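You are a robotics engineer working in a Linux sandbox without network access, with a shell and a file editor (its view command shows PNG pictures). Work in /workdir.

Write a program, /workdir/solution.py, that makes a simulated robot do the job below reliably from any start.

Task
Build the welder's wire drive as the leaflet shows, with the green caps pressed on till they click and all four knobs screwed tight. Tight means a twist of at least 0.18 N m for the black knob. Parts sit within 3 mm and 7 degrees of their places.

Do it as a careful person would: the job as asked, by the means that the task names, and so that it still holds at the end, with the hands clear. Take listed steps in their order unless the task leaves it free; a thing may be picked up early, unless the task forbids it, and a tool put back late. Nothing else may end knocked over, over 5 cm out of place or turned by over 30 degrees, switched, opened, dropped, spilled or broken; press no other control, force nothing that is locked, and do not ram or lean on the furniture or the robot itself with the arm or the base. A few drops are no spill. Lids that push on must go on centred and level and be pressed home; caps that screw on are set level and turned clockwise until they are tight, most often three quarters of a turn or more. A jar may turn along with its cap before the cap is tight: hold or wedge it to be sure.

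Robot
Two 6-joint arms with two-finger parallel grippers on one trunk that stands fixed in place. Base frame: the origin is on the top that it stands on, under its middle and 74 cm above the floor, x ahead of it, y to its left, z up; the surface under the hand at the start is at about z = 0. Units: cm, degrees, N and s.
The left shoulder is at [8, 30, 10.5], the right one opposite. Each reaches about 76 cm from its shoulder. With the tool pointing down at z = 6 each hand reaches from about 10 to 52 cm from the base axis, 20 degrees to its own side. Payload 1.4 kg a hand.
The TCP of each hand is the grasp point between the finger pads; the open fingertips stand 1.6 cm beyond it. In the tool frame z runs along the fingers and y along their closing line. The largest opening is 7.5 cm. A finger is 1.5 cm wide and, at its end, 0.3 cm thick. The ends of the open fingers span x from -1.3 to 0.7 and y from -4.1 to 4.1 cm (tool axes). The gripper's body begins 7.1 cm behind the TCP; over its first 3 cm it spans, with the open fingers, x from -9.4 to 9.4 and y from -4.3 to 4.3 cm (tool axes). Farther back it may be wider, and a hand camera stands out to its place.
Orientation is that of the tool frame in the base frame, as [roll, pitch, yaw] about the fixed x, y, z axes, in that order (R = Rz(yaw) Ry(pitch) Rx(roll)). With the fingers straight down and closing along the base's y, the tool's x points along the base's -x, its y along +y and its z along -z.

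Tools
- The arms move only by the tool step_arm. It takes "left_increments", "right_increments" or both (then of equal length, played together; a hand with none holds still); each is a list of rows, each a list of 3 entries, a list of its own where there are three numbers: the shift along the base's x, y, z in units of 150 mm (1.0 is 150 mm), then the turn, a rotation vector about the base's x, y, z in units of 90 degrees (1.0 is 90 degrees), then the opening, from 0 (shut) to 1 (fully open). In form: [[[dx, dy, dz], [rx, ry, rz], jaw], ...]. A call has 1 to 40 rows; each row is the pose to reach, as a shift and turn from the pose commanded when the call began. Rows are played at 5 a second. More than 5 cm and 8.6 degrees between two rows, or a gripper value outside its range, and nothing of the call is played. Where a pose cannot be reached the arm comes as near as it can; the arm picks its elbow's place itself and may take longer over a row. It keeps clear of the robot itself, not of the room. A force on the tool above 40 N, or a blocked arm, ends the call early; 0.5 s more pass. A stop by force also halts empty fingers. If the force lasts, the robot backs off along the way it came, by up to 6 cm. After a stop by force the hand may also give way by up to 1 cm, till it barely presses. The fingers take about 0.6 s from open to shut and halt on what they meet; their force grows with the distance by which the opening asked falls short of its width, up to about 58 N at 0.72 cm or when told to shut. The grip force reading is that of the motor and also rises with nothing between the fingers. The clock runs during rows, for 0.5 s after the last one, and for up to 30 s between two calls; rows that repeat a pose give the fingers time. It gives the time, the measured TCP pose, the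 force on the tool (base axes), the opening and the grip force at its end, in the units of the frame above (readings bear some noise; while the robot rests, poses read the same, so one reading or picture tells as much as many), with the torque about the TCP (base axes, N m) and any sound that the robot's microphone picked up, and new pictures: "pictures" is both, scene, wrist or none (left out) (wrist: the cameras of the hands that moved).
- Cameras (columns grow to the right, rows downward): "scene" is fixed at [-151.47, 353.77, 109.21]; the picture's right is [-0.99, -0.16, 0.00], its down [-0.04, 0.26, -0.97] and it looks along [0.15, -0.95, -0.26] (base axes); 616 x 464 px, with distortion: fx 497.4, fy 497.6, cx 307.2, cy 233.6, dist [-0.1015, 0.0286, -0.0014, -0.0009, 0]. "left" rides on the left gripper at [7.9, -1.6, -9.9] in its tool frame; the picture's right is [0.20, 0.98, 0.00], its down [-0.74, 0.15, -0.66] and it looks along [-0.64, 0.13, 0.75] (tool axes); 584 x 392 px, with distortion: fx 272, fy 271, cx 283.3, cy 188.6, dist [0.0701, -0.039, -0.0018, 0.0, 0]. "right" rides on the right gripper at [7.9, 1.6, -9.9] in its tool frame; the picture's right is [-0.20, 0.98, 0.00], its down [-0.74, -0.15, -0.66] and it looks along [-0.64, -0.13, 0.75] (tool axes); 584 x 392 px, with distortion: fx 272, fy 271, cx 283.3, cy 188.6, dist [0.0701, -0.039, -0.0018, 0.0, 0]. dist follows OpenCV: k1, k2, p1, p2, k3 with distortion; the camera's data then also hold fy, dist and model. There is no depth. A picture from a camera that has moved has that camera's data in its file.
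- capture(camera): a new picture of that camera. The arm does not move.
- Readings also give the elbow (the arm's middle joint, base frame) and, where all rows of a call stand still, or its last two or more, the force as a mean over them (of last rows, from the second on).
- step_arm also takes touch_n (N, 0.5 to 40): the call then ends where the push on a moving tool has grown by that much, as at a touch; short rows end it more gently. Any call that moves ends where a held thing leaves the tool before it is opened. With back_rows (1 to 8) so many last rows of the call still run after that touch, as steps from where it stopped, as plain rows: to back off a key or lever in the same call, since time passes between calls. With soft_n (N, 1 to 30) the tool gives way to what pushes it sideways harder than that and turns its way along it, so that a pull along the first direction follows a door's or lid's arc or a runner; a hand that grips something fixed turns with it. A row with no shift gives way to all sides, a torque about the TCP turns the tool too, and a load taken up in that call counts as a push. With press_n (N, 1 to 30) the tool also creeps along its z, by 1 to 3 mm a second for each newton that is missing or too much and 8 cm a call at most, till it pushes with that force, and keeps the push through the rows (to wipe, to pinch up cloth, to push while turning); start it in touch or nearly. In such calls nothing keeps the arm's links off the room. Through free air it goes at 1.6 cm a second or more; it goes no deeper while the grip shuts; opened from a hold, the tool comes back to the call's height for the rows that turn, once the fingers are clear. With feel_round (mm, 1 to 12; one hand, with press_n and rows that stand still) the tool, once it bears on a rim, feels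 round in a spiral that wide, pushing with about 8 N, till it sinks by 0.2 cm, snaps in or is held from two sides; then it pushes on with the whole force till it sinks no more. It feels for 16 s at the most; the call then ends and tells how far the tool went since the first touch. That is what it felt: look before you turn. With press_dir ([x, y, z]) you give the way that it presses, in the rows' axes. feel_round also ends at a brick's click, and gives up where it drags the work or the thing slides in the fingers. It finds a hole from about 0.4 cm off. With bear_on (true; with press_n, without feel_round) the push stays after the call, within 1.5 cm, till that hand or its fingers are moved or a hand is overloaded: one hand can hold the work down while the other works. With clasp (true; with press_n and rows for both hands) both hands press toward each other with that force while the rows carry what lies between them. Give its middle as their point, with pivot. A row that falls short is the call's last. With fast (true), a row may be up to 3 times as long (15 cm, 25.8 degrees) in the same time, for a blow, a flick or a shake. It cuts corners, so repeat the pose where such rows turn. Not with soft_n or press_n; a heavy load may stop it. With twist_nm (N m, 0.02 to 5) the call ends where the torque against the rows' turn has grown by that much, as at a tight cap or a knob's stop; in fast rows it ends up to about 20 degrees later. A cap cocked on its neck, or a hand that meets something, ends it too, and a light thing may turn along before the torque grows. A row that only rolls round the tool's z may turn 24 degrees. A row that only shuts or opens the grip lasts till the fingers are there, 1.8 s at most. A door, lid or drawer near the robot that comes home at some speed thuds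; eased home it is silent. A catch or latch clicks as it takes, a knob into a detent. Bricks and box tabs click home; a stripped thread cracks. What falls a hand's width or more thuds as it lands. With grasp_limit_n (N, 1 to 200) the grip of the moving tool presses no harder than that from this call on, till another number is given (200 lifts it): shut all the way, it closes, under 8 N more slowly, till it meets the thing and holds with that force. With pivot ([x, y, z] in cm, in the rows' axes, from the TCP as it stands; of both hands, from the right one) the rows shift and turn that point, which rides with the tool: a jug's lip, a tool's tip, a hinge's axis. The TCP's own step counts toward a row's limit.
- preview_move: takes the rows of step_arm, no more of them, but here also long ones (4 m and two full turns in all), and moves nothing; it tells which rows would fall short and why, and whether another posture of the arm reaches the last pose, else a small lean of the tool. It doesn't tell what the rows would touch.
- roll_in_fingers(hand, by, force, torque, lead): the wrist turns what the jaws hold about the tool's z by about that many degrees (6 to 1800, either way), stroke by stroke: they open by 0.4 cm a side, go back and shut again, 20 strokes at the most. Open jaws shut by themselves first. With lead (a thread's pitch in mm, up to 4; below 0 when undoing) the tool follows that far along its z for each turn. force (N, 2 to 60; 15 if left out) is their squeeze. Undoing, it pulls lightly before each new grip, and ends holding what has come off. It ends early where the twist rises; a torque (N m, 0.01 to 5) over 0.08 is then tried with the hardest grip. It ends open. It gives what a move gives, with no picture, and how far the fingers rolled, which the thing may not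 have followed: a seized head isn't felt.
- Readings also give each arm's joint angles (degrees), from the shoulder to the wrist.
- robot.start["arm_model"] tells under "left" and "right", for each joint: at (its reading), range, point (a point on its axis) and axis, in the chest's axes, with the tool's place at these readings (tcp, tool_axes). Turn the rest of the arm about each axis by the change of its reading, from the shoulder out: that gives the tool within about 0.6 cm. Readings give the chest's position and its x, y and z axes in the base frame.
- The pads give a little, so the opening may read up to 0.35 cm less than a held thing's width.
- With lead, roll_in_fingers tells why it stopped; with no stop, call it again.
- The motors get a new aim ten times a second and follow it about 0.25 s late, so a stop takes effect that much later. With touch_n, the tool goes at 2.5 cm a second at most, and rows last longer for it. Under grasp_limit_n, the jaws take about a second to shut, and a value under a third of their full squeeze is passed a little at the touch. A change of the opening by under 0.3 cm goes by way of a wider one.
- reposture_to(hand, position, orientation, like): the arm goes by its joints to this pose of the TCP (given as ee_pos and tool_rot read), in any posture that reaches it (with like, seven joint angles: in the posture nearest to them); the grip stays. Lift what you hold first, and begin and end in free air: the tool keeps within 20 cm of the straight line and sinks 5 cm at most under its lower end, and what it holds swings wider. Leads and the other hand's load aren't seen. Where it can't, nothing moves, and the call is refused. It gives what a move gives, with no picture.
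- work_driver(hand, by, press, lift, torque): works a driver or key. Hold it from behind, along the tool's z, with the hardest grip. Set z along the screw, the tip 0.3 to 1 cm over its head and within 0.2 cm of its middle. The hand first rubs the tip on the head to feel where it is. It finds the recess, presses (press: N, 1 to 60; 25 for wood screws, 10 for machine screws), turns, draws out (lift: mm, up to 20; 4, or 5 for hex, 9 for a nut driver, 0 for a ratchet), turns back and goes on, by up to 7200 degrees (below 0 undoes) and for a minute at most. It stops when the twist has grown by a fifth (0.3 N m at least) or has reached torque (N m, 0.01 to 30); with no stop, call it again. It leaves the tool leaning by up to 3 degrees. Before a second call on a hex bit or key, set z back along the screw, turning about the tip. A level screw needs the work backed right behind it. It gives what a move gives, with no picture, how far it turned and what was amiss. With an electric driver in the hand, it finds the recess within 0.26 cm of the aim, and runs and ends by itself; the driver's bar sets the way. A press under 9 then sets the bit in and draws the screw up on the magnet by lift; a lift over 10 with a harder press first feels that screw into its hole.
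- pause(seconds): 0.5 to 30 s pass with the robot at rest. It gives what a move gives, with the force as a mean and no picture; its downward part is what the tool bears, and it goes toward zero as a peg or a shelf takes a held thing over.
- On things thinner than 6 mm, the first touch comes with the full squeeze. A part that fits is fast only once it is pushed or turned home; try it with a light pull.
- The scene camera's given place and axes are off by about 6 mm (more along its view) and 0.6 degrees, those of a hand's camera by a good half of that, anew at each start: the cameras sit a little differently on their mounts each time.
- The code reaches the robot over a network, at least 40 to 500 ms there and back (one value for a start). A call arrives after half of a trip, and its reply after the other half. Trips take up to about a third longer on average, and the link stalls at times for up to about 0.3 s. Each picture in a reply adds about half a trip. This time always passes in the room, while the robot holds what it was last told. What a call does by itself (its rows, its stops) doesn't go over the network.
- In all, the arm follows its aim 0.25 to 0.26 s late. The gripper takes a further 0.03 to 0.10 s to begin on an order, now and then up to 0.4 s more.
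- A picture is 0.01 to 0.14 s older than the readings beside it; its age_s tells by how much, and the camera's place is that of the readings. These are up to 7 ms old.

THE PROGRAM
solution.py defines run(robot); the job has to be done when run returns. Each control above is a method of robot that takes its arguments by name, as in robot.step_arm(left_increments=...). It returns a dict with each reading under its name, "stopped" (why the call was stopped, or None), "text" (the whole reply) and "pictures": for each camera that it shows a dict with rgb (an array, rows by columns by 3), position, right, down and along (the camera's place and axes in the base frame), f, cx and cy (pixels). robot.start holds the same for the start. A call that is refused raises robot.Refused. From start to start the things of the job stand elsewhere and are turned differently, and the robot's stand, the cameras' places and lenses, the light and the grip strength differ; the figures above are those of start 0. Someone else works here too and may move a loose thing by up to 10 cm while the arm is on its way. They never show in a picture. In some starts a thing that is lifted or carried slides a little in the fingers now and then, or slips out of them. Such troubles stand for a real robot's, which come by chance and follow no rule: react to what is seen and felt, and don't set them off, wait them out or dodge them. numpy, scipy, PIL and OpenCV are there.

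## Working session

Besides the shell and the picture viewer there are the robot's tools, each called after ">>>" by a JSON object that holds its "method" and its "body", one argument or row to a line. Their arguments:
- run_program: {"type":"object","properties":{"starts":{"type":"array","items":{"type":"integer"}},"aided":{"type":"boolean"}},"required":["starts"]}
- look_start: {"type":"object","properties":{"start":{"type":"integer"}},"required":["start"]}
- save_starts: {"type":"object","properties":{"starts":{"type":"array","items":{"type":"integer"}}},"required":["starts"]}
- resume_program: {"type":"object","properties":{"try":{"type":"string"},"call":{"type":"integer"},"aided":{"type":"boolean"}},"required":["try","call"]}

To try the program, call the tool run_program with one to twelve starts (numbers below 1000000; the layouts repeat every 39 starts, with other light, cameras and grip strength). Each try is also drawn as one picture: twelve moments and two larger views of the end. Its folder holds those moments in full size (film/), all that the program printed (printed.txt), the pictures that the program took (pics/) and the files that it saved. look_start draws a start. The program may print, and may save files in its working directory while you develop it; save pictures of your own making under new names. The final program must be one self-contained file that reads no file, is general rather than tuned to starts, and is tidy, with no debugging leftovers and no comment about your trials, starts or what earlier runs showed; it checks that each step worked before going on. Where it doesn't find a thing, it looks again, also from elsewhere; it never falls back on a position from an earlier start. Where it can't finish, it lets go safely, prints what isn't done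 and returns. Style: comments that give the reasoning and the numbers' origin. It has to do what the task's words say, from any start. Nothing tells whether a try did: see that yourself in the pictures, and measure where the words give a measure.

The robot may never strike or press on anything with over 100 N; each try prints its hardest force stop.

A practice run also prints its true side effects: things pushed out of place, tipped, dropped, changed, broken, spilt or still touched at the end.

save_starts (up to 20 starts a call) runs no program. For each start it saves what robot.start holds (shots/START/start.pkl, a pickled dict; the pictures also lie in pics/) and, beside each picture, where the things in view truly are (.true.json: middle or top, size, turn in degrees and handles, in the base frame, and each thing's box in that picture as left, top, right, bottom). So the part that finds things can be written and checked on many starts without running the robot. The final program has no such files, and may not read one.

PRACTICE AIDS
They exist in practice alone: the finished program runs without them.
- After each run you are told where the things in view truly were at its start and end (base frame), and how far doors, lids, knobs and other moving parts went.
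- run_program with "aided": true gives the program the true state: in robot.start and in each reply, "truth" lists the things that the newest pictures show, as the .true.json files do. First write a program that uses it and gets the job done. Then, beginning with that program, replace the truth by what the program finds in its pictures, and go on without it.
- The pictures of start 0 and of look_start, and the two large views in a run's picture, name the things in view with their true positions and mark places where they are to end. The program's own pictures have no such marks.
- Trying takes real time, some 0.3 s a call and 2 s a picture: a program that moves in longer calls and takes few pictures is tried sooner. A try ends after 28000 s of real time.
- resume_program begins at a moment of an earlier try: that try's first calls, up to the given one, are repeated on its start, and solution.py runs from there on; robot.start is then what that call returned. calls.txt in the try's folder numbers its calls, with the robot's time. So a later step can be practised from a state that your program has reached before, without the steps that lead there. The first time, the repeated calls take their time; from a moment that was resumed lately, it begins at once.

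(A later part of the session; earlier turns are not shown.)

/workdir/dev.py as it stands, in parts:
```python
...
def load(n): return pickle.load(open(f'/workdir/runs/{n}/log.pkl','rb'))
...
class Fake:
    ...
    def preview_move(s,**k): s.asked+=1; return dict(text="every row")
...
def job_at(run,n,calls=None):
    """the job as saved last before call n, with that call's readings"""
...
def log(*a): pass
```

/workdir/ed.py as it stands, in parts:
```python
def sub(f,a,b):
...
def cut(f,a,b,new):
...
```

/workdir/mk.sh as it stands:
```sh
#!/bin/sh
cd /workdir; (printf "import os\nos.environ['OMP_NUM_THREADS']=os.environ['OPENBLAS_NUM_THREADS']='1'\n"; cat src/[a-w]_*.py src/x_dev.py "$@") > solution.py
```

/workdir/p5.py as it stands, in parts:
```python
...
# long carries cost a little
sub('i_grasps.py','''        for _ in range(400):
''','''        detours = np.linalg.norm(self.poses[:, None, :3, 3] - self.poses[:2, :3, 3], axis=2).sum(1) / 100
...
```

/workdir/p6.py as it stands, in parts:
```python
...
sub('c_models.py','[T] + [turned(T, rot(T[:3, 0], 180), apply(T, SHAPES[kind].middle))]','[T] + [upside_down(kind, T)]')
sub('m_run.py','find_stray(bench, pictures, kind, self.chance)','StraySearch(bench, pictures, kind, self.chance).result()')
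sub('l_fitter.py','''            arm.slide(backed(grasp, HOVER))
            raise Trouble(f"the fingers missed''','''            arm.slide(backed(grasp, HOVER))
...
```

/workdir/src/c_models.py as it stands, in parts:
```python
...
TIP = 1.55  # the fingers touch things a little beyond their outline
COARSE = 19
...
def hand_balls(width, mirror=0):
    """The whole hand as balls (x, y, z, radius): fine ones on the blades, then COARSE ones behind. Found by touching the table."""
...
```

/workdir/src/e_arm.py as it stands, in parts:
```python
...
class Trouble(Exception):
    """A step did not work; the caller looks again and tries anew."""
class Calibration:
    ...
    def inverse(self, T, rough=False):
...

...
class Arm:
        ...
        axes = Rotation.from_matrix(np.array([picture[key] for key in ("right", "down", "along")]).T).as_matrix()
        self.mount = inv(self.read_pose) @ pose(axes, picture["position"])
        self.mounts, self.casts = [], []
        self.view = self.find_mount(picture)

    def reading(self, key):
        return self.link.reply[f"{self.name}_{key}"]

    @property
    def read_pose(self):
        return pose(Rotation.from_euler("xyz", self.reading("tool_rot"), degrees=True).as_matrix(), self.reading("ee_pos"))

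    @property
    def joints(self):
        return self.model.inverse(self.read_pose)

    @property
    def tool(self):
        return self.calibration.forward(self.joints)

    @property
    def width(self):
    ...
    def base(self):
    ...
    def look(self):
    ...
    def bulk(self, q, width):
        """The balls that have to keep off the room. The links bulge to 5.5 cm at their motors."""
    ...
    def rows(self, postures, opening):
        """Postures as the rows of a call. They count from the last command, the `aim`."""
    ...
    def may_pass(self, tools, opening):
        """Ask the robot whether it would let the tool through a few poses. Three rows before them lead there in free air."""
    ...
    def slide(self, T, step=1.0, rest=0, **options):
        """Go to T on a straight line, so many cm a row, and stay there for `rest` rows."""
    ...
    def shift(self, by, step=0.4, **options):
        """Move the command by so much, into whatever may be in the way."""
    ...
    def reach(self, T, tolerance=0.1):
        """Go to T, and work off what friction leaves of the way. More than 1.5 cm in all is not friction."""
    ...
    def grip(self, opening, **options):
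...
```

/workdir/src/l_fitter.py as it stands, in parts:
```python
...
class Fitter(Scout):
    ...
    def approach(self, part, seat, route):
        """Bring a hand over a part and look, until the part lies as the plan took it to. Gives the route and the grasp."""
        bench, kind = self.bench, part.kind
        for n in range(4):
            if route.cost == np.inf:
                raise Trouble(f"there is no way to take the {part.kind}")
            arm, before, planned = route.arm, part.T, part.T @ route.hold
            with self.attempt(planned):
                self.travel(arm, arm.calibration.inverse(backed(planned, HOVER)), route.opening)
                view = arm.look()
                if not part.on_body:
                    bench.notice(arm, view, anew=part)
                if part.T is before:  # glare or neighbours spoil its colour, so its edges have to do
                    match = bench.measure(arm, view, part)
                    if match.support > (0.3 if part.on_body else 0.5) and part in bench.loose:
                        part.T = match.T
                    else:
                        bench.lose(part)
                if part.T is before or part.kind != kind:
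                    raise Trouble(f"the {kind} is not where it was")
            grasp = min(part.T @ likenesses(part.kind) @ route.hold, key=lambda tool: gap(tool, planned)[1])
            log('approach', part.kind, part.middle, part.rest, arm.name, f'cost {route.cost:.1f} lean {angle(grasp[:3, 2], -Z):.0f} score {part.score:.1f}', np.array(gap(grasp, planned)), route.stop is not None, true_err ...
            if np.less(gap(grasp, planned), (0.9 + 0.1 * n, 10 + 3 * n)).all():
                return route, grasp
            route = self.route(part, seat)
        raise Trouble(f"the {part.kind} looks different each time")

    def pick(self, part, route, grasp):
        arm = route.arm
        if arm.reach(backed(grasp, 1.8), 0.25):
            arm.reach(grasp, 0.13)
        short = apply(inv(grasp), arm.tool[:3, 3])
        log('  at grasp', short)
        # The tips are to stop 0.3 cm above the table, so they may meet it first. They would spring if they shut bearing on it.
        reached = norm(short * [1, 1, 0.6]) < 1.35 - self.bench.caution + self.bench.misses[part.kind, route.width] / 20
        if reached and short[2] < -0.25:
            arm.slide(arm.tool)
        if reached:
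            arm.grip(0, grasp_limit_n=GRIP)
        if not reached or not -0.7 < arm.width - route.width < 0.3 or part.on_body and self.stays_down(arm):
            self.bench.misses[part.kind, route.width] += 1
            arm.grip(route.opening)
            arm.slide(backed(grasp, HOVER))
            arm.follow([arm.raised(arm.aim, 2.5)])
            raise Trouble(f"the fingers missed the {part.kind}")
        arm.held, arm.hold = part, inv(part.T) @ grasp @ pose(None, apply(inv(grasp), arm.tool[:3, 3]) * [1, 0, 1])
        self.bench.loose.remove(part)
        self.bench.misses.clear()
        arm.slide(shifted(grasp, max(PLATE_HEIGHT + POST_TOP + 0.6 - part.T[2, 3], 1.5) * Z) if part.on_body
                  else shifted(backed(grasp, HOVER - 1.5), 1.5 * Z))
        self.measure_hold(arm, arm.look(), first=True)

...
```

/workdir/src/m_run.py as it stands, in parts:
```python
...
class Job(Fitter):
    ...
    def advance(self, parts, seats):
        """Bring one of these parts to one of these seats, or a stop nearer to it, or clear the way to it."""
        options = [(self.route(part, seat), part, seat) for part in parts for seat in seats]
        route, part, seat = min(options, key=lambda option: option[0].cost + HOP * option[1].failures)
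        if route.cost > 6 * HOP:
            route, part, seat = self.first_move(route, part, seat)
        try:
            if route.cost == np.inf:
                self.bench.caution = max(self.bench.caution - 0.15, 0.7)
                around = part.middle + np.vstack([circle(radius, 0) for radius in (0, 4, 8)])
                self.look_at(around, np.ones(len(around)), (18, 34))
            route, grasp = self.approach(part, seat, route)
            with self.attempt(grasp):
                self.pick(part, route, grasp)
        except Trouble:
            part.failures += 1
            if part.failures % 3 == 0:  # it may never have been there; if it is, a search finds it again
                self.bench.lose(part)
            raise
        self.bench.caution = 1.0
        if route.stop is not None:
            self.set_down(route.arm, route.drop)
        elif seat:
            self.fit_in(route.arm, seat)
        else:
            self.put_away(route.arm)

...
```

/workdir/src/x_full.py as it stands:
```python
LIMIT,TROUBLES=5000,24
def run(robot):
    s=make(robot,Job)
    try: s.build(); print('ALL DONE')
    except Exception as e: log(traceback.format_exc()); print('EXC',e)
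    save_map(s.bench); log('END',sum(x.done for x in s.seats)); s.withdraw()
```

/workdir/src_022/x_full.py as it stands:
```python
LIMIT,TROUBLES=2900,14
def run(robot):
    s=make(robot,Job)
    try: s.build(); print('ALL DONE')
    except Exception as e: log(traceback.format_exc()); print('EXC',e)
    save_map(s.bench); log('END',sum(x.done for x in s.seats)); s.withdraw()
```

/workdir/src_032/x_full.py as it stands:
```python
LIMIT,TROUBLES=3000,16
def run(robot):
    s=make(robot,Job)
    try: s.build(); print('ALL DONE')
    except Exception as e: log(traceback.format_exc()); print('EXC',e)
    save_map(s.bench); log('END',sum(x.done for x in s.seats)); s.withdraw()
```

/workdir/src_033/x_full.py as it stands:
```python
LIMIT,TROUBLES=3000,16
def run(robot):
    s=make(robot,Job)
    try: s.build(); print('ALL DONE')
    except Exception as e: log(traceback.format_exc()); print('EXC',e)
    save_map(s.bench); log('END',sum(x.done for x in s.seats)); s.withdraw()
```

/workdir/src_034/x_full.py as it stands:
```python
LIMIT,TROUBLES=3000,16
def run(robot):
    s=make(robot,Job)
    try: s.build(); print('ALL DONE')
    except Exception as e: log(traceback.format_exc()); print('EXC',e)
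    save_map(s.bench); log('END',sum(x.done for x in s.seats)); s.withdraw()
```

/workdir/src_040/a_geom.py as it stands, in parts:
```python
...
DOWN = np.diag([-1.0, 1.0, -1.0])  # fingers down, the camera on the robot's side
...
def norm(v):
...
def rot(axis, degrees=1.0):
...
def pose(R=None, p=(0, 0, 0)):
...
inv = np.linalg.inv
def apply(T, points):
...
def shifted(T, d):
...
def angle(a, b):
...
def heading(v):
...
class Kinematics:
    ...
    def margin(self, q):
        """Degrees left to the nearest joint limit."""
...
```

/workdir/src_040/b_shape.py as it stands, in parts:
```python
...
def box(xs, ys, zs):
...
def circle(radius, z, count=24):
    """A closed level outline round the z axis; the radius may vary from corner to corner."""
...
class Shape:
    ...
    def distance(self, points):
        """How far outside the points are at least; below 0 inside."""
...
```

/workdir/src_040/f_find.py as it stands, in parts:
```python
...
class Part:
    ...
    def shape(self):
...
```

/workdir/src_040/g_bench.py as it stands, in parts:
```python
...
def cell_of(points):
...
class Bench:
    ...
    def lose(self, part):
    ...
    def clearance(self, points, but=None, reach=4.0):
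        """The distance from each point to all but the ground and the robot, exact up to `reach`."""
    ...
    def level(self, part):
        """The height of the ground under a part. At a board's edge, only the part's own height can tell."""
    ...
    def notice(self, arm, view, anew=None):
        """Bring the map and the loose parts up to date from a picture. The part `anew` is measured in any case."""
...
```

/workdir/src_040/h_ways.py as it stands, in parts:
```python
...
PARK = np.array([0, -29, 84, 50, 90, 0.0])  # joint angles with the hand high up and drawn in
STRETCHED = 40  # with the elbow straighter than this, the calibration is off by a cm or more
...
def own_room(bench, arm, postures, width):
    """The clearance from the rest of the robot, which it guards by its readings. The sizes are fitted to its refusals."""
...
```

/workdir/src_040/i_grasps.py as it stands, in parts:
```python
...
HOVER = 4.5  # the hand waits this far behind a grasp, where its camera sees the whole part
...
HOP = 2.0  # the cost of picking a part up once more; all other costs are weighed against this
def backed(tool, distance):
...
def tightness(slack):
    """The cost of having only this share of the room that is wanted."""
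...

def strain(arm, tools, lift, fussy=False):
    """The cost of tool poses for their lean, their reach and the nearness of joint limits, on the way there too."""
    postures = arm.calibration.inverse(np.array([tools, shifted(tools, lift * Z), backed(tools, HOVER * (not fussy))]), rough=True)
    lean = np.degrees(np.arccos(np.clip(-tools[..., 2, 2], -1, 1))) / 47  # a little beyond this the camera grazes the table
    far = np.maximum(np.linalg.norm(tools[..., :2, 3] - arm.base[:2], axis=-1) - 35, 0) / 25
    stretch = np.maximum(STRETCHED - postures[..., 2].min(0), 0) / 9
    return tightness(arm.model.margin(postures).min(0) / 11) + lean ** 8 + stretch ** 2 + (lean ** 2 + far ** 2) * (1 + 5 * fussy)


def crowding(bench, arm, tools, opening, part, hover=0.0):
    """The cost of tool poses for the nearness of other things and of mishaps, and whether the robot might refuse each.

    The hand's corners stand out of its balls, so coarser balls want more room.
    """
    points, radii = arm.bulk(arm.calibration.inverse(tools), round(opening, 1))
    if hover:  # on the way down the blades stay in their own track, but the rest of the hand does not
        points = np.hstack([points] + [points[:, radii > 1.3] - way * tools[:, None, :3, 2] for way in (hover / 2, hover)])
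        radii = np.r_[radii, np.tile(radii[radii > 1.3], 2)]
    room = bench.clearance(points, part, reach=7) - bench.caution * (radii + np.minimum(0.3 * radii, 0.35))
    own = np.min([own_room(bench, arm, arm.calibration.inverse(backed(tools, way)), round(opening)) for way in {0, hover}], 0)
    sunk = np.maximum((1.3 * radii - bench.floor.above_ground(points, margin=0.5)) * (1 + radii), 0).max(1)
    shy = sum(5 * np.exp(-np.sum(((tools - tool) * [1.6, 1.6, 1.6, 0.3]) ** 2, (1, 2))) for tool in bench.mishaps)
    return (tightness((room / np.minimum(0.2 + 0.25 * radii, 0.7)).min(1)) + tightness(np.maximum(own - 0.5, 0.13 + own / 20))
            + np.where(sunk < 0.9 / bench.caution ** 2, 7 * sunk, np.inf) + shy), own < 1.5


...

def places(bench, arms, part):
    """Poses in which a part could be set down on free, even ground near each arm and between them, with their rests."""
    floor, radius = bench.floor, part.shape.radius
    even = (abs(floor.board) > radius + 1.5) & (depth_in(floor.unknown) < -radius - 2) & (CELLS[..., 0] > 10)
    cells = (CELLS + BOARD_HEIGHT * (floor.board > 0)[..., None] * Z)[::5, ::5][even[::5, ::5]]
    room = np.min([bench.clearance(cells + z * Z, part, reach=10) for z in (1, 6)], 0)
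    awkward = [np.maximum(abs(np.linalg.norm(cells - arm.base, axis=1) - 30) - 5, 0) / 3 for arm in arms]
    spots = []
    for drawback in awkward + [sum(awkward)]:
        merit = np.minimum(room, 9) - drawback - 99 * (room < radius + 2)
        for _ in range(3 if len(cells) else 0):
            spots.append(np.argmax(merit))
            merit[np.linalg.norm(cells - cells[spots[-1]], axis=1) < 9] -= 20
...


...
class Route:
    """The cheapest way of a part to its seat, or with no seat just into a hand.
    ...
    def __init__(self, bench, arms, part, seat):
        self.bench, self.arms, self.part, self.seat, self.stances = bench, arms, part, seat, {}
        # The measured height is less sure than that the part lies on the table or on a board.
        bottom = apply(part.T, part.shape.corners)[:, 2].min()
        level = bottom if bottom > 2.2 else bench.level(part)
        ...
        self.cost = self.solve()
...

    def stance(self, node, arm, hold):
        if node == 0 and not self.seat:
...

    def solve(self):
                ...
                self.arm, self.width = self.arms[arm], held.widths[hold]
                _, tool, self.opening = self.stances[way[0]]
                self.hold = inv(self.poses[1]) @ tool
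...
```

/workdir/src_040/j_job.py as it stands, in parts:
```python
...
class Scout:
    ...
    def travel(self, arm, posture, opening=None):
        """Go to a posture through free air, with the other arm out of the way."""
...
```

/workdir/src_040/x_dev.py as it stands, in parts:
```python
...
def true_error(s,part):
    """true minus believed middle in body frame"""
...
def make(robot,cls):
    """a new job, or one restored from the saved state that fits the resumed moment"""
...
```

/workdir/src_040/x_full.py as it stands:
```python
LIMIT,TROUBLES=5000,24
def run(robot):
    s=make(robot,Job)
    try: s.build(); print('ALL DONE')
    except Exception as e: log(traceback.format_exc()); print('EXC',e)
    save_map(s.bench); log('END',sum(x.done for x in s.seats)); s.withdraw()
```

```bash
cd /workdir && python - <<'E'
from ed import *
sub('i_grasps.py','''def places(bench, arms, part):''','''def raking(bench, arms, part):
    """How best to drag a part 5 cm into the open with shut fingertips: the arm, its tool pose on the part, and the way. Or None."""
    column, ways, tips = part.middle + box([0], [0], np.arange(-2, 3, 0.1)), circle(5, 0, 16)[:-1], hand_balls(0)[:4, :3]
    top = column[part.shape.distance(apply(inv(part.T), column)) < 0.05][-1]
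    paths = part.middle + ways[:, None] * np.array([[0.5], [1], [1.5]])
    snags = np.maximum(part.shape.radius + 3 - bench.clearance(paths, part, reach=7), 0)
    snags += np.maximum(bench.floor.board[cell_of(paths)] + part.shape.radius, 0) * (bench.level(part) == 0)
    turns = Rotation.from_euler("YXZ", box(range(-70, 41, 10), range(-30, 31, 15), range(-105, 106, 15)), degrees=True).as_matrix() @ DOWN
    options = []
    for arm in arms:
        tools = np.array([pose(R, top - min(tips @ R.T, key=lambda tip: tip[2] + 0.2 * norm(tip - tips.mean(0) @ R.T)) + 0.2 * Z)
                          for R in rot(Z, heading(top - arm.base)) @ turns])
        drawbacks = snags.mean(1) + abs(np.linalg.norm(top + ways - arm.base, axis=1) - 35) / 2
        for way, drawback in sorted(zip(ways, drawbacks - drawbacks.mean()), key=lambda pair: pair[1])[:3]:
            costs = np.maximum(*(awkwardness(arm, shifted(tools, by), 1.5, HOVER) for by in (0, way))) + (1 + tools[:, 2, 2]) * 4
            if len(able := tools[costs < np.inf]):
                crowded = crowding(bench, arm, able, 0, part, HOVER)[0] + crowding(bench, arm, shifted(able, way), 0, part)[0]
                options += [(cost + drawback, arm, tool, way) for cost, tool in zip(costs[costs < np.inf] + crowded, able)]
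    for cost, arm, tool, way in sorted(options, key=lambda option: option[0])[:150]:
        if cost < np.inf and arm.may_pass([backed(tool, HOVER), backed(tool, 2), tool, shifted(tool, -Z), shifted(tool, way / 3 - Z)], 0):
            log('raking', f'cost {cost:.1f} lean {angle(tool[:3, 2], -Z):.0f}', arm.calibration.inverse(tool).round(), way, sum(o[0] < cost for o in options))
            return arm, tool, way


def places(bench, arms, part):''')
cut('i_grasps.py','def strain(arm','def crowding','''def awkwardness(arm, tools, lift, hover):
    """The cost of tool poses for the nearness of joint limits and for a stretched elbow, on the way there too."""
    postures = arm.calibration.inverse(np.array([tools, shifted(tools, lift * Z), backed(tools, hover)]), rough=True)
    return tightness(arm.model.margin(postures).min(0) / 11) + (np.maximum(STRETCHED - postures[..., 2].min(0), 0) / 9) ** 2


def strain(arm, tools, lift, fussy=False):
    """That, and the cost of their lean and their reach."""
    lean = np.degrees(np.arccos(np.clip(-tools[..., 2, 2], -1, 1))) / 47  # a little beyond this the camera grazes the table
    far = np.maximum(np.linalg.norm(tools[..., :2, 3] - arm.base[:2], axis=-1) - 35, 0) / 25
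    return awkwardness(arm, tools, lift, HOVER * (not fussy)) + lean ** 8 + (lean ** 2 + far ** 2) * (1 + 5 * fussy)


''')
sub('i_grasps.py','_, tool, self.opening = self.stances[way[0]]','self.difficulty, tool, self.opening = self.stances[way[0]]')
sub('i_grasps.py','''self.bench, self.arms, self.part, self.seat, self.stances = bench, arms, part, seat, {}
''','''self.bench, self.arms, self.part, self.seat, self.stances = bench, arms, part, seat, {}
        self.difficulty = np.inf  # the cost of the first grasp alone
''')
sub('l_fitter.py','''    def pick(self, part, route, grasp):''','''    def rake(self, part, arm, tool, way):
        """Drag a part that is hard to take, with the shut fingertips bearing on it with about 5 N."""
        before = part.middle
        self.travel(arm, arm.calibration.inverse(backed(tool, HOVER)), 0.1)
        self.bench.notice(arm, arm.look(), anew=part)
        log('rake', part.kind, before, part.middle - before, part in self.bench.loose, true_error(self, part))
        if part not in self.bench.loose or norm(part.middle - before) > 2:
            raise Trouble(f"the {part.kind} is not where it was")
        tool = shifted(tool, part.middle - before)
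        if arm.reach(shifted(tool, 0.7 * Z), 0.15) and arm.shift(-(1.2 + arm.height_doubt) * Z):
            log('  on it', arm.tool[:3, 3] - tool[:3, 3], arm.reading('wrist_force'))
            arm.shift(way)
            log('  raked', arm.tool[:3, 3] - tool[:3, 3], arm.reading('wrist_force'))
            part.T = shifted(part.T, way)
        else:
            self.bench.mishaps.append(tool)
        arm.slide(shifted(backed(arm.tool, HOVER - 1), Z))
        self.bench.lose(part)
        self.bench.notice(arm, arm.look())

    def pick(self, part, route, grasp):''')
E
cat > t87.py <<'E'
import dev
from dev import *
dev.log=print
for run,n,k in ('040_start179',445,'steel'),('040_start179',460,'steel'),('040_start167',443,'cap'),('040_start179',100,'arm'),('040_start185',400,'cap'):
    s=job_at(run,n); p=max([p for p in s.bench.loose if p.kind==k],key=lambda p:abs(norm(p.middle-s.arms[0].base)-35)); t=time.time(); print(run,k,p.middle,end=' '); r=raking(s.bench,s.arms,p); print('  ',r is not None,round(time.time()-t,1),Route(s.bench,s.arms,p,None).difficulty)
E
python t87.py; grep STATE runs/040_start167/log.txt | awk '$1>=430 && $1<=450'
```

```text
440 674s c92 STATE 674.4 call 527
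442 705s c109 STATE 704.7 call 671
448 746s c127 STATE 745.6 call 856
450 773s c145 STATE 773.4 call 973Traceback (most recent call last):
  File "/workdir/t87.py", line 5, in <module>
    s=job_at(run,n); p=max([p for p in s.bench.loose if p.kind==k],key=lambda p:abs(norm(p.middle-s.arms[0].base)-35)); t=time.time(); print(run,k,p.middle,end=' '); r=raking(s.bench,s.arms,p); print('  ',r is not None,round(time.time()-t,1),Route(s.bench,s.arms,p,None).difficulty)
                       ~~~^^^^^^^^^^^^^^^^^^^^^^^^^^^^^^^^^^^^^^^^^^^^^^^^^^^^^^^^^^^^^^^^^^^^^^^^^^^^^^^^^^^^^^^^^^^^
ValueError: max() iterable argument is empty
```

```bash
cd /workdir && python - <<'E'
from ed import *
sub('m_run.py','''            route, grasp = self.approach(part, seat, route)
''','''            if route.too_hard and (route.cost < np.inf or self.bench.caution < 0.8):
                self.bench.misses["rake"] += 1
                if plan := raking(self.bench, self.arms, part):
                    return self.rake(part, *plan)
            route, grasp = self.approach(part, seat, route)
''')
sub('l_fitter.py','''            if route.cost == np.inf:
                raise Trouble(f"there is no way''','''            if route.cost == np.inf or n and route.too_hard:
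                raise Trouble(f"there is no way''')
sub('i_grasps.py','''    def stance(self, node, arm, hold):''','''    @property
    def too_hard(self):
        """Whether the part had better be raked out first. Each time that has not helped, a harder grasp is dared."""
        return self.difficulty > (6 + 3 * self.bench.misses["rake"]) * HOP and not self.part.on_body

    def stance(self, node, arm, hold):''')
E
sed -i "s/445,'steel'/353,'steel'/;s/460,'steel'/456,'steel'/" t87.py; python t87.py
```

```text
040_start179 steel [ 50.67 -81.44   0.62] raking cost -1.8 lean 40 [-55.  64.  41.  31.  86.  87.] [0. 5. 0.] 0
   True 0.5 inf
040_start179 steel [ 54.01 -84.74   0.25] raking cost -1.6 lean 52 [-50.  69.  38.  19. 104.  91.] [-1.91  4.62  0.  ] 0
   True 0.3 inf
040_start167 cap [ 14.21 -37.18   0.64] raking cost 6.6 lean 20 [-50. -27. 148.  70.  83. -87.] [ 3.54 -3.54  0.  ] 0
   True 1.7 7.821442681001947
040_start179 arm [ 58.72 -72.08   1.54] raking cost -1.6 lean 52 [-49.  60.  56.  12.  67.  69.] [-5.  0.  0.] 0
   True 0.3 5.138566079799954
040_start185 cap [ 44.66 -85.05   0.66] raking cost -1.0 lean 52 [-52.  66.  40.  29. 107.  45.] [-4.62  1.91  0.  ] 0
   True 0.3 8.903017536505402
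```

```bash
cd /workdir && sed -i 's/^LIMIT,TROUBLES=.*/LIMIT,TROUBLES=300,8/' src/x_full.py && ./mk.sh src/x_full.py
```

```text
(no output)
```

>>> {"method": "resume_program", "body": {
  "try": "040_start179",
  "call": 350,
  "aided": true
}}

```text
start 179: the program ran to its end; ended at 1036 s after 274 calls; force stops 0; side effects: none; picture: runs/041_start179/film.png
truly, at the start (base frame, cm): red tensioner middle [32.0, -26.7, 1.9], turned 69.0 degrees; blue pressure arm middle [58.5, -72.1, 1.7], turned -123.0 degrees; black knob middle [48.2, -37.0, 0.9], turned -169.0 degrees; black knob middle [47.0, -25.8, 1.8], turned 174.0 degrees; black knob middle [47.8, -53.1, 0.9], turned -131.0 degrees; drive parts board middle [34.5, -20.0, 0.5], turned -90.0 degrees; orange spatter blanket middle [24.5, 28.9, 2.3], its own corners [[22.6, 30.0, 0.1], [19.7, 15.6, 2.7], [24.0, 27.9, 6.7], [31.9, 44.5, 0.6]], 24% lying open; wire drive body middle [33.5, -45.0, 4.9], turned -90.0 degrees; blanket weight middle [32.4, 48.5, 2.3], turned -90.0 degrees; leaflet middle [61.6, -43.1, 13.3], turned -89.0 degrees; contact tip box middle [53.5, 10.0, 1.4], turned -90.0 degrees; red blanket tray middle [58.0, 45.0, 1.5], turned -90.0 degrees; blanket weight middle [25.1, 49.3, 2.3], turned -90.0 degrees; blanket weight middle [17.9, 48.5, 2.3], turned -90.0 degrees; gas nozzle box middle [61.5, 10.0, 1.8], turned -90.0 degrees; weight rack middle [21.5, 57.5, 0.9], turned -90.0 degrees
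truly, at the end (base frame, cm): wire drive body middle [33.5, -45.0, 4.9], turned -90.0 degrees; orange spatter blanket middle [24.5, 28.9, 2.3], its own corners [[22.6, 30.0, 0.1], [19.7, 15.6, 2.7], [24.0, 27.9, 6.7], [31.9, 44.5, 0.6]], 24% lying open; drive parts board middle [34.5, -20.0, 0.5], turned -90.0 degrees; leaflet middle [61.6, -43.1, 13.3], turned -89.0 degrees; blanket weight middle [32.4, 48.5, 2.3], turned -90.0 degrees
truly, parts that move: brown carton left bottom flap turns from 90 (shut) to 0 (open) degrees: 0 at the start, 0 to 0 on the way, 0 at the end; brown carton left wall turns from 90 (shut) to 0 (open) degrees: 2 at the start, 2 to 2 on the way, 2 at the end; brown carton back bottom flap turns from 90 (shut) to 0 (open) degrees: 0 at the start, 0 to 0 on the way, 0 at the end; brown carton back wall turns from 90 (shut) to 0 (open) degrees: 178 at the start, 178 to 178 on the way, 178 at the end; brown carton left top flap turns from 90 (shut) to 0 (open) degrees: 0 at the start, 0 to 0 on the way, 0 at the end; brown carton back top flap turns from 90 (shut) to 0 (open) degrees: 0 at the start, 0 to 0 on the way, 0 at the end
EXC dev limit
```

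>>> {"method": "resume_program", "body": {
  "try": "040_start167",
  "call": 527,
  "aided": true
}}

```text
start 167: the program ran to its end; ended at 1002 s after 1478 calls; force stops 0; side effects: none; picture: runs/042_start167/film.png
truly, at the start (base frame, cm): white drive gear middle [30.3, 7.0, 0.6], turned 93.0 degrees; grooved steel roller middle [38.4, -14.6, 1.5], turned 119.0 degrees; blue pressure arm middle [39.2, 3.8, 2.2], turned 79.0 degrees; red tensioner middle [23.4, 4.8, 1.0], turned -5.0 degrees; blue pressure arm middle [47.6, -51.2, 2.6], turned -173.0 degrees; brass pinion middle [24.1, -4.6, 2.1], turned 87.0 degrees; black knob middle [52.2, -2.1, 0.9], turned -42.0 degrees; black knob middle [41.9, -61.5, 1.8], turned -52.0 degrees; wire drive body middle [33.5, -35.0, 4.9], turned -90.0 degrees; contact tip box middle [53.5, 20.0, 1.4], turned -90.0 degrees; orange spatter blanket middle [24.5, 38.9, 2.3], its own corners [[22.6, 40.0, 0.1], [19.7, 25.6, 2.7], [24.0, 37.9, 6.7], [31.9, 54.5, 0.6]], 24% lying open; leaflet middle [62.5, -35.0, 13.3], turned -90.0 degrees; drive parts board middle [34.5, -10.0, 0.5], turned -90.0 degrees; gas nozzle box middle [61.5, 20.0, 1.8], turned -90.0 degrees; blanket weight middle [32.4, 58.5, 2.3], turned -90.0 degrees; drive roller box middle [69.5, 20.0, 1.6], turned -90.0 degrees
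truly, at the end (base frame, cm): brass pinion middle [26.8, -35.0, 7.4], turned -16.0 degrees; wire drive body middle [33.5, -35.0, 4.9], turned -90.0 degrees; leaflet middle [62.5, -35.0, 13.3], turned -90.0 degrees; drive parts board middle [34.5, -10.0, 0.5], turned -90.0 degrees; orange spatter blanket middle [24.5, 38.9, 2.3], its own corners [[22.6, 40.0, 0.1], [19.7, 25.6, 2.7], [24.0, 37.9, 6.7], [31.9, 54.5, 0.6]], 24% lying open
truly, parts that move: brown carton left wall turns from 90 (shut) to 0 (open) degrees: 2 at the start, 2 to 2 on the way, 2 at the end; brown carton left bottom flap turns from 90 (shut) to 0 (open) degrees: 0 at the start, 0 to 0 on the way, 0 at the end; brown carton front bottom flap turns from 90 (shut) to 0 (open) degrees: 0 at the start, 0 to 0 on the way, 0 at the end; brown carton back bottom flap turns from 90 (shut) to 0 (open) degrees: 0 at the start, 0 to 0 on the way, 0 at the end; brown carton left top flap turns from 90 (shut) to 0 (open) degrees: 0 at the start, 0 to 0 on the way, 0 at the end; brown carton back wall turns from 90 (shut) to 0 (open) degrees: 178 at the start, 178 to 178 on the way, 178 at the end; brown carton back top flap turns from 90 (shut) to 0 (open) degrees: 0 at the start, 0 to 0 on the way, 0 at the end
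EXC dev limit
```

```bash
cd /workdir; for r in 041_start179 042_start167; do grep -E "rak|on it|TROUBLE|approach|RESULT|carrier|SECOND|>>|Error" runs/$r/log.txt | cut -c1-170 | head -48; echo; done
```

```text
12 581s c7 TROUBLE there is no way to take the steel
12 581s c8 raking cost -1.8 lean 40 [-46.  64.  40.  32.  93. -86.] [0. 5. 0.] 1
14 586s c9 rake steel [ 50.71 -81.26   1.02] [0.14 0.16 0.04] True TRUE [-0.11  0.06 -0.06] tilt 15 yaw 66.0
17 591s c9   on it [ 0.33 -0.43 -0.19] [-4.1, 4.0, 0.5]
18 595s c9   raked [ 0.09  4.54 -1.05] [2.7, -1.6, -0.4]
22 602s c11 approach steel [ 50.98 -79.73   0.62] 0 right cost 16.7 lean 45 score 11.5 [0.17 0.59] True TRUE [-0.02  0.19 -0.02] tilt 0 yaw 76.0
47 637s c12 approach steel [ 11.85 -64.05   0.51] 0 right cost 4.3 lean 7 score 16.4 [0.48 8.27] False TRUE [ 0.09 -0.02  0.09] tilt 0 yaw 16.0
66 661s c13   RESULT steel sup 0.52 off 0.08 turn 1.4 TRUE [-0.01 -0.1  -0.02] tilt 0 yaw 60.0
68 666s c15 approach roller [ 18.31 -38.35   0.55] 0 right cost 3.5 lean 7 score 13.6 [0.06 3.52] False TRUE [-0.06  0.    0.05] tilt 0 yaw 114.0
77 680s c16   carrier sup 0.64 len 468 [-0.02  0.07  0.01]
84 687s c16   carrier sup 0.58 len 449 [-0.06  0.2   0.  ]
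90 695s c16   carrier sup 0.64 len 403 [-0.05 -0.18  0.  ]
90 695s c16   RESULT roller sup 0.59 off 0.09 turn 1.8 TRUE [-0.07  0.11 -0.01] tilt 0 yaw -160.0
92 700s c18 approach roller [ 36.95 -85.28   0.5 ] 0 right cost 10.4 lean 38 score 17.4 [0.25 3.  ] True TRUE [-0.06  0.3   0.1 ] tilt 0 yaw -170.0
110 726s c19 approach roller [ 13.88 -54.08   0.55] 0 right cost 3.3 lean 7 score 15.0 [0.31 0.39] False TRUE [-0.12  0.08  0.05] tilt 0 yaw -122.0
118 737s c19   carrier sup 0.57 len 337 [-0.03 -0.07  0.  ]
127 746s c20   carrier sup 0.55 len 281 [-0.05 -0.23  0.01]
133 754s c20   carrier sup 0.55 len 301 [-0.03  0.06  0.  ]
133 754s c20   RESULT roller sup 0.53 off 0.09 turn 2.0 TRUE [-0.06  0.01 -0.01] tilt 0 yaw -62.0
135 760s c22 approach cap [ 28.87 -11.87   1.46] 0 right cost 3.3 lean 8 score 12.7 [0.15 2.95] False TRUE [-0.11 -0.11  0.14] tilt 0 yaw -11.0
144 773s c23   carrier sup 0.59 len 460 [-0.04 -0.18 -0.01]
148 778s c23    >> None | heard: snap
154 785s c23   carrier sup 0.63 len 367 [ 0.   -0.19 -0.01]
154 785s c23   RESULT cap sup 0.76 off 0.08 turn 1.0 TRUE [-0.02  0.04  0.05] tilt 0 yaw -74.0
156 789s c24 approach cap [ 35.18 -70.24   1.46] 0 right cost 4.2 lean 15 score 14.4 [0.23 1.11] False TRUE [0.09 0.18 0.14] tilt 0 yaw -50.0
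167 804s c25   carrier sup 0.55 len 206 [-0.04  0.1   0.01]
171 809s c25    >> None | heard: snap
177 815s c25   carrier sup 0.55 len 214 [-0.01  0.09 -0.  ]
177 815s c25   RESULT cap sup 0.75 off 0.03 turn 0.4 TRUE [-0.02  0.01  0.04] tilt 0 yaw -18.0
179 821s c27 approach knob [ 48.24 -25.89   1.77] 0 right cost 3.0 lean 8 score 17.8 [0.23 6.9 ] False TRUE [-0.13 -0.01  0.03] tilt 0 yaw 174.0
200 847s c28   RESULT knob sup 0.67 off 0.03 turn 0.9 
253 1018s c30    >> stopped in row 5 (right hand): the torque grew by the amount asked; the commanded pose is now the measured one | 
    if s.last['time']-s.r.start['time']>LIMIT or open('log.txt').read().count('TROUBLE')>TROUBLES: raise RuntimeError('dev limit')
RuntimeError: dev limit

2 706s c21 TROUBLE there is no way to take the cap
4 745s c41 approach cap [ 13.93 -37.18   0.67] 0 right cost 22.4 lean 25 score 12.5 [0.29 0.02] False TRUE [ 0.05 -0.    0.03] tilt 0 yaw 16.0
5 746s c41    >> None | right hand out of reach, approached as far as the arm can: row 2 (row 2: the arm would meet the robot's body; short by 0.9 cm and 0.0 degrees)
8 750s c41 TROUBLE the fingers missed the cap
10 782s c61 TROUBLE there is no way to take the cap
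14 819s c77 approach cap [ 14.07 -37.18   0.66] 0 right cost 18.6 lean 19 score 9.8 [0.38 0.04] True TRUE [-0.1  -0.    0.04] tilt 0 yaw 16.0
15 821s c77    >> None | right hand out of reach, approached as far as the arm can: row 3 (row 3: the arm would meet the robot's body; short by 0.8 cm and 0.0 degrees)
18 824s c77 TROUBLE the fingers missed the cap
20 857s c99 TROUBLE there is no way to take the cap
22 896s c121 approach cap [ 13.9  -37.21   0.69] 0 right cost 30.6 lean 28 score 13.9 [0.18 1.03] False TRUE [0.07 0.03 0.01] tilt 0 yaw 16.0
24 899s c121    >> None | right hand out of reach, approached as far as the arm can: row 1 (row 1: the arm would meet the robot's body; short by 0.9 cm and 0.0 degrees)
26 901s c121    >> None | right hand out of reach, approached as far as the arm can: row 1 (row 1: the arm would meet the robot's body; short by 0.4 cm and 1.0 degrees)
27 902s c121 TROUBLE the fingers missed the cap
31 944s c142 approach cap [ 14.05 -37.42   0.65] 0 right cost 53.7 lean 38 score 7.2 [0.1  0.66] True TRUE [-0.07  0.24  0.05] tilt 0 yaw 16.0
34 948s c142    >> None | right hand out of reach, approached as far as the arm can: row 3 (row 3: the arm would meet the robot's body; short by 0.9 cm and 0.0 degrees)
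39 954s c142 TROUBLE the fingers missed the cap
41 992s c166 TROUBLE there is no way to take the cap
    if s.last['time']-s.r.start['time']>LIMIT or open('log.txt').read().count('TROUBLE')>TROUBLES: raise RuntimeError('dev limit')
RuntimeError: dev limit
```

```bash
cd /workdir && cat > src/x_guard.py <<'E'
LIMIT,TROUBLES=3000,8
def run(robot):
    s=make(robot,Job); a=s.arms[0]; b=s.bench; cap=min([p for p in b.loose if p.kind=='cap'],key=lambda p:norm(p.middle-a.base)); rng=np.random.default_rng(0); out=[]
    s.travel(a,PARK,0.1)
    def ask(T,op):
        way=a.calibration.inverse(np.array([backed(T,7),T])); lead=np.linspace(a.aim,[way[0,0],0,100,70,90,way[0,5]],4)[1:]
        try: return SPY.preview_move(**a.rows([*lead,*way],op))['text']
        except SPY.Refused as e: return 'REF '+str(e)
    P=[]
    while len(P)<700:
        R=rot(Z,heading(cap.middle-a.base))@Rotation.from_euler('YXZ',rng.uniform((-30,-60,-120),(60,60,120)),degrees=True).as_matrix()@DOWN
        T=pose(R,cap.middle+rng.uniform((-.3,-2,-.3),(1.2,2,.8))-TIP*R[:,2])
        if a.model.margin(a.calibration.inverse(np.array([T,backed(T,7)]))).min()>1 and a.bulk(a.calibration.inverse(T),0)[0][-COARSE:,2].min()>2.5: P.append(T)
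    for T in P: out.append((0,0,T,a.calibration.inverse(T),ask(T,0)))
    ok=[o[2] for o in out if 'short' not in o[4]][:60]
    for T in ok: out.append((0,2.4,T,a.calibration.inverse(T),ask(T,2.4)))
    a.grip(2.4)
    for T in ok: out.append((2.4,2.4,T,a.calibration.inverse(T),ask(T,2.4)))
    pickle.dump((cap.middle,out),open('guard.pkl','wb'))
E
./mk.sh src/x_guard.py
```

```text
(no output)
```

>>> {"method": "resume_program", "body": {
  "try": "040_start167",
  "call": 527,
  "aided": true
}}

```text
start 167: the program ran to its end; ended at 740 s after 822 calls; force stops 0; side effects: none; picture: runs/043_start167/film.png
truly, at the start (base frame, cm): white drive gear middle [30.3, 7.0, 0.6], turned 93.0 degrees; grooved steel roller middle [38.4, -14.6, 1.5], turned 119.0 degrees; blue pressure arm middle [39.2, 3.8, 2.2], turned 79.0 degrees; red tensioner middle [23.4, 4.8, 1.0], turned -5.0 degrees; blue pressure arm middle [47.6, -51.2, 2.6], turned -173.0 degrees; brass pinion middle [24.1, -4.6, 2.1], turned 87.0 degrees; black knob middle [52.2, -2.1, 0.9], turned -42.0 degrees; black knob middle [41.9, -61.5, 1.8], turned -52.0 degrees; wire drive body middle [33.5, -35.0, 4.9], turned -90.0 degrees; contact tip box middle [53.5, 20.0, 1.4], turned -90.0 degrees; orange spatter blanket middle [24.5, 38.9, 2.3], its own corners [[22.6, 40.0, 0.1], [19.7, 25.6, 2.7], [24.0, 37.9, 6.7], [31.9, 54.5, 0.6]], 24% lying open; leaflet middle [62.5, -35.0, 13.3], turned -90.0 degrees; drive parts board middle [34.5, -10.0, 0.5], turned -90.0 degrees; gas nozzle box middle [61.5, 20.0, 1.8], turned -90.0 degrees; blanket weight middle [32.4, 58.5, 2.3], turned -90.0 degrees; drive roller box middle [69.5, 20.0, 1.6], turned -90.0 degrees
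truly, at the end (base frame, cm): brass pinion middle [26.8, -35.0, 7.4], turned -16.0 degrees; wire drive body middle [33.5, -35.0, 4.9], turned -90.0 degrees; leaflet middle [62.5, -35.0, 13.3], turned -90.0 degrees; orange spatter blanket middle [24.5, 38.9, 2.3], its own corners [[22.6, 40.0, 0.1], [19.7, 25.6, 2.7], [24.0, 37.9, 6.7], [31.9, 54.5, 0.6]], 24% lying open; drive parts board middle [34.5, -10.0, 0.5], turned -90.0 degrees
```

```bash
cd /workdir; cat > t88.py <<'E'
from dev import *
import collections
m,out=pickle.load(open('runs/043_start167/guard.pkl','rb')); s=job_at('040_start167',441); a=s.arms[0]
for k,v in collections.Counter((o[0],o[1],re.sub(r'-?\d+\.\d+','#',o[4])[:150]) for o in out).most_common(12): print(v,k)
O=[o for o in out if o[1]==0]; ok=np.array(['short' not in o[4] for o in O]); own=own_room(s.bench,a,np.array([o[3] for o in O]),0)
for lo in np.arange(-2,3,.5): k=(own>=lo)&(own<lo+.5); print(lo,k.sum(),ok[k].sum(),end=' | ')
print()
G=sorted([(apply(o[2],TIP*Z)-m,o) for o,k in zip(O,ok) if k],key=lambda x:x[0][0])
np.set_printoptions(precision=1,suppress=True)
for d,o in G[:22]: print(d,o[3].round(),o[2][:3,2],own_room(s.bench,a,o[3][None],0))
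E
python t88.py
```

```text
402 (0, 0, "right hand would fall short: row 5 (row 5: the arm would meet the robot's body; short by # cm and # degrees; no clear posture reaches the last pose fr")
134 (0, 0, 'every row is in reach')
125 (0, 0, "right hand would fall short: row 4, 5 (row 4: the arm would meet the robot's body; short by # cm and # degrees; no clear posture reaches the last pose")
60 (0, 2.4, 'every row is in reach')
32 (2.4, 2.4, "right hand would fall short: row 5 (row 5: the arm would meet the robot's body; short by # cm and # degrees; no clear posture reaches the last pose fr")
27 (2.4, 2.4, 'every row is in reach')
13 (0, 0, 'right hand would fall short: row 4, 5 (row 4: joint 4 at its end (1 is at the shoulder); short by # cm and # degrees; no clear posture reaches the las')
6 (0, 0, 'right hand would fall short: row 4, 5 (row 4: joint 4, 5 at its end (1 is at the shoulder); short by # cm and # degrees; no clear posture reaches the ')
6 (0, 0, 'right hand would fall short: row 3, 4, 5 (row 3: joint 4 at its end (1 is at the shoulder); short by # cm and # degrees; no clear posture reaches the ')
5 (0, 0, 'right hand would fall short: row 4, 5 (row 4: joint 1 at its end (1 is at the shoulder); short by # cm and # degrees; no clear posture reaches the las')
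4 (0, 0, 'right hand would fall short: row 3, 5 (row 3: joint 4 at its end (1 is at the shoulder); short by # cm and # degrees; no clear posture reaches the las')
2 (0, 0, "right hand would fall short: row 5 (row 5: the arm would meet the robot's body; short by # cm and # degrees; another posture of the arm reaches the la")
-2.0 82 0 | -1.5 83 0 | -1.0 56 0 | -0.5 71 6 | 0.0 68 38 | 0.5 53 48 | 1.0 29 29 | 1.5 12 12 | 2.0 1 1 | 2.5 0 0 | 
[-0.3  0.5  0. ] [-37.   9. 141.  67.  88. -62.] [-0.5  0.4 -0.7] [0.4]
[-0.3  1.7  0.6] [-41.   5. 141.  69. 108.  56.] [-0.7  0.2 -0.7] [-0.]
[-0.3  0.9  0.8] [-32.  -5. 144.  68. 111.  54.] [-0.6 -0.1 -0.8] [0.1]
[-0.3  0.3  0.8] [-20.  13. 141.  70.  91. -68.] [-0.7  0.2 -0.6] [0.5]
[-0.3 -1.7 -0.1] [-20.   3. 145.  68. 123.  81.] [-0.7 -0.3 -0.6] [0.7]
[-0.2  1.9  0.3] [-47.  14. 139.  69. 106.  56.] [-0.7  0.3 -0.6] [-0.]
[-0.2 -1.   0.4] [-27. -12. 147.  69. 120.  78.] [-0.6 -0.3 -0.8] [0.3]
[-0.2  1.4 -0.1] [-28.  13. 141.  71.  86. -82.] [-0.7  0.4 -0.6] [1.]
[-0.2 -1.5  0.1] [-56.  -6. 142.  68.  85. -81.] [-0.2  0.5 -0.9] [0.3]
[-0.2 -0.1  0.2] [-31.  13. 139.  69. 115.  65.] [-0.8 -0.  -0.6] [0.5]
[-0.2 -1.8  0.3] [-26. -11. 147.  65. 121.  62.] [-0.6 -0.3 -0.8] [0.3]
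[-0.1 -0.2  0.1] [-14.   5. 145.  66.  94. -64.] [-0.7  0.1 -0.7] [1.]
[-0.1 -1.4 -0. ] [-60.  14. 134.  71.  83. -75.] [-0.3  0.7 -0.7] [0.6]
[-0.1  1.2 -0.3] [ -1.   7. 146.  69. 117.  82.] [-0.7 -0.5 -0.6] [0.6]
[-0.   1.  -0.2] [-11.  12. 143.  66. 115.  58.] [-0.7 -0.3 -0.6] [1.4]
[ 0.  -0.6  0.7] [ -5.  14. 143.  67. 120.  54.] [-0.7 -0.5 -0.6] [0.4]
[0.  0.5 0.8] [-26.  -1. 144.  65. 110.  34.] [-0.6 -0.1 -0.8] [0.3]
[ 0.   1.1 -0.2] [  2.   4. 147.  64. 115.  51.] [-0.6 -0.5 -0.7] [1.]
[ 0.  -0.6 -0. ] [ -4.  10. 145.  70. 122.  85.] [-0.7 -0.5 -0.5] [1.]
[ 0.1 -0.   0.2] [-23.  -6. 146.  68.  91. -76.] [-0.5  0.2 -0.8] [0.8]
[0.1 0.6 0. ] [ -3.  13. 144.  71. 119.  85.] [-0.7 -0.5 -0.5] [1.3]
[ 0.1 -1.3  0.4] [-54.  -2. 140.  69.  85. -75.] [-0.3  0.5 -0.8] [0.4]
```

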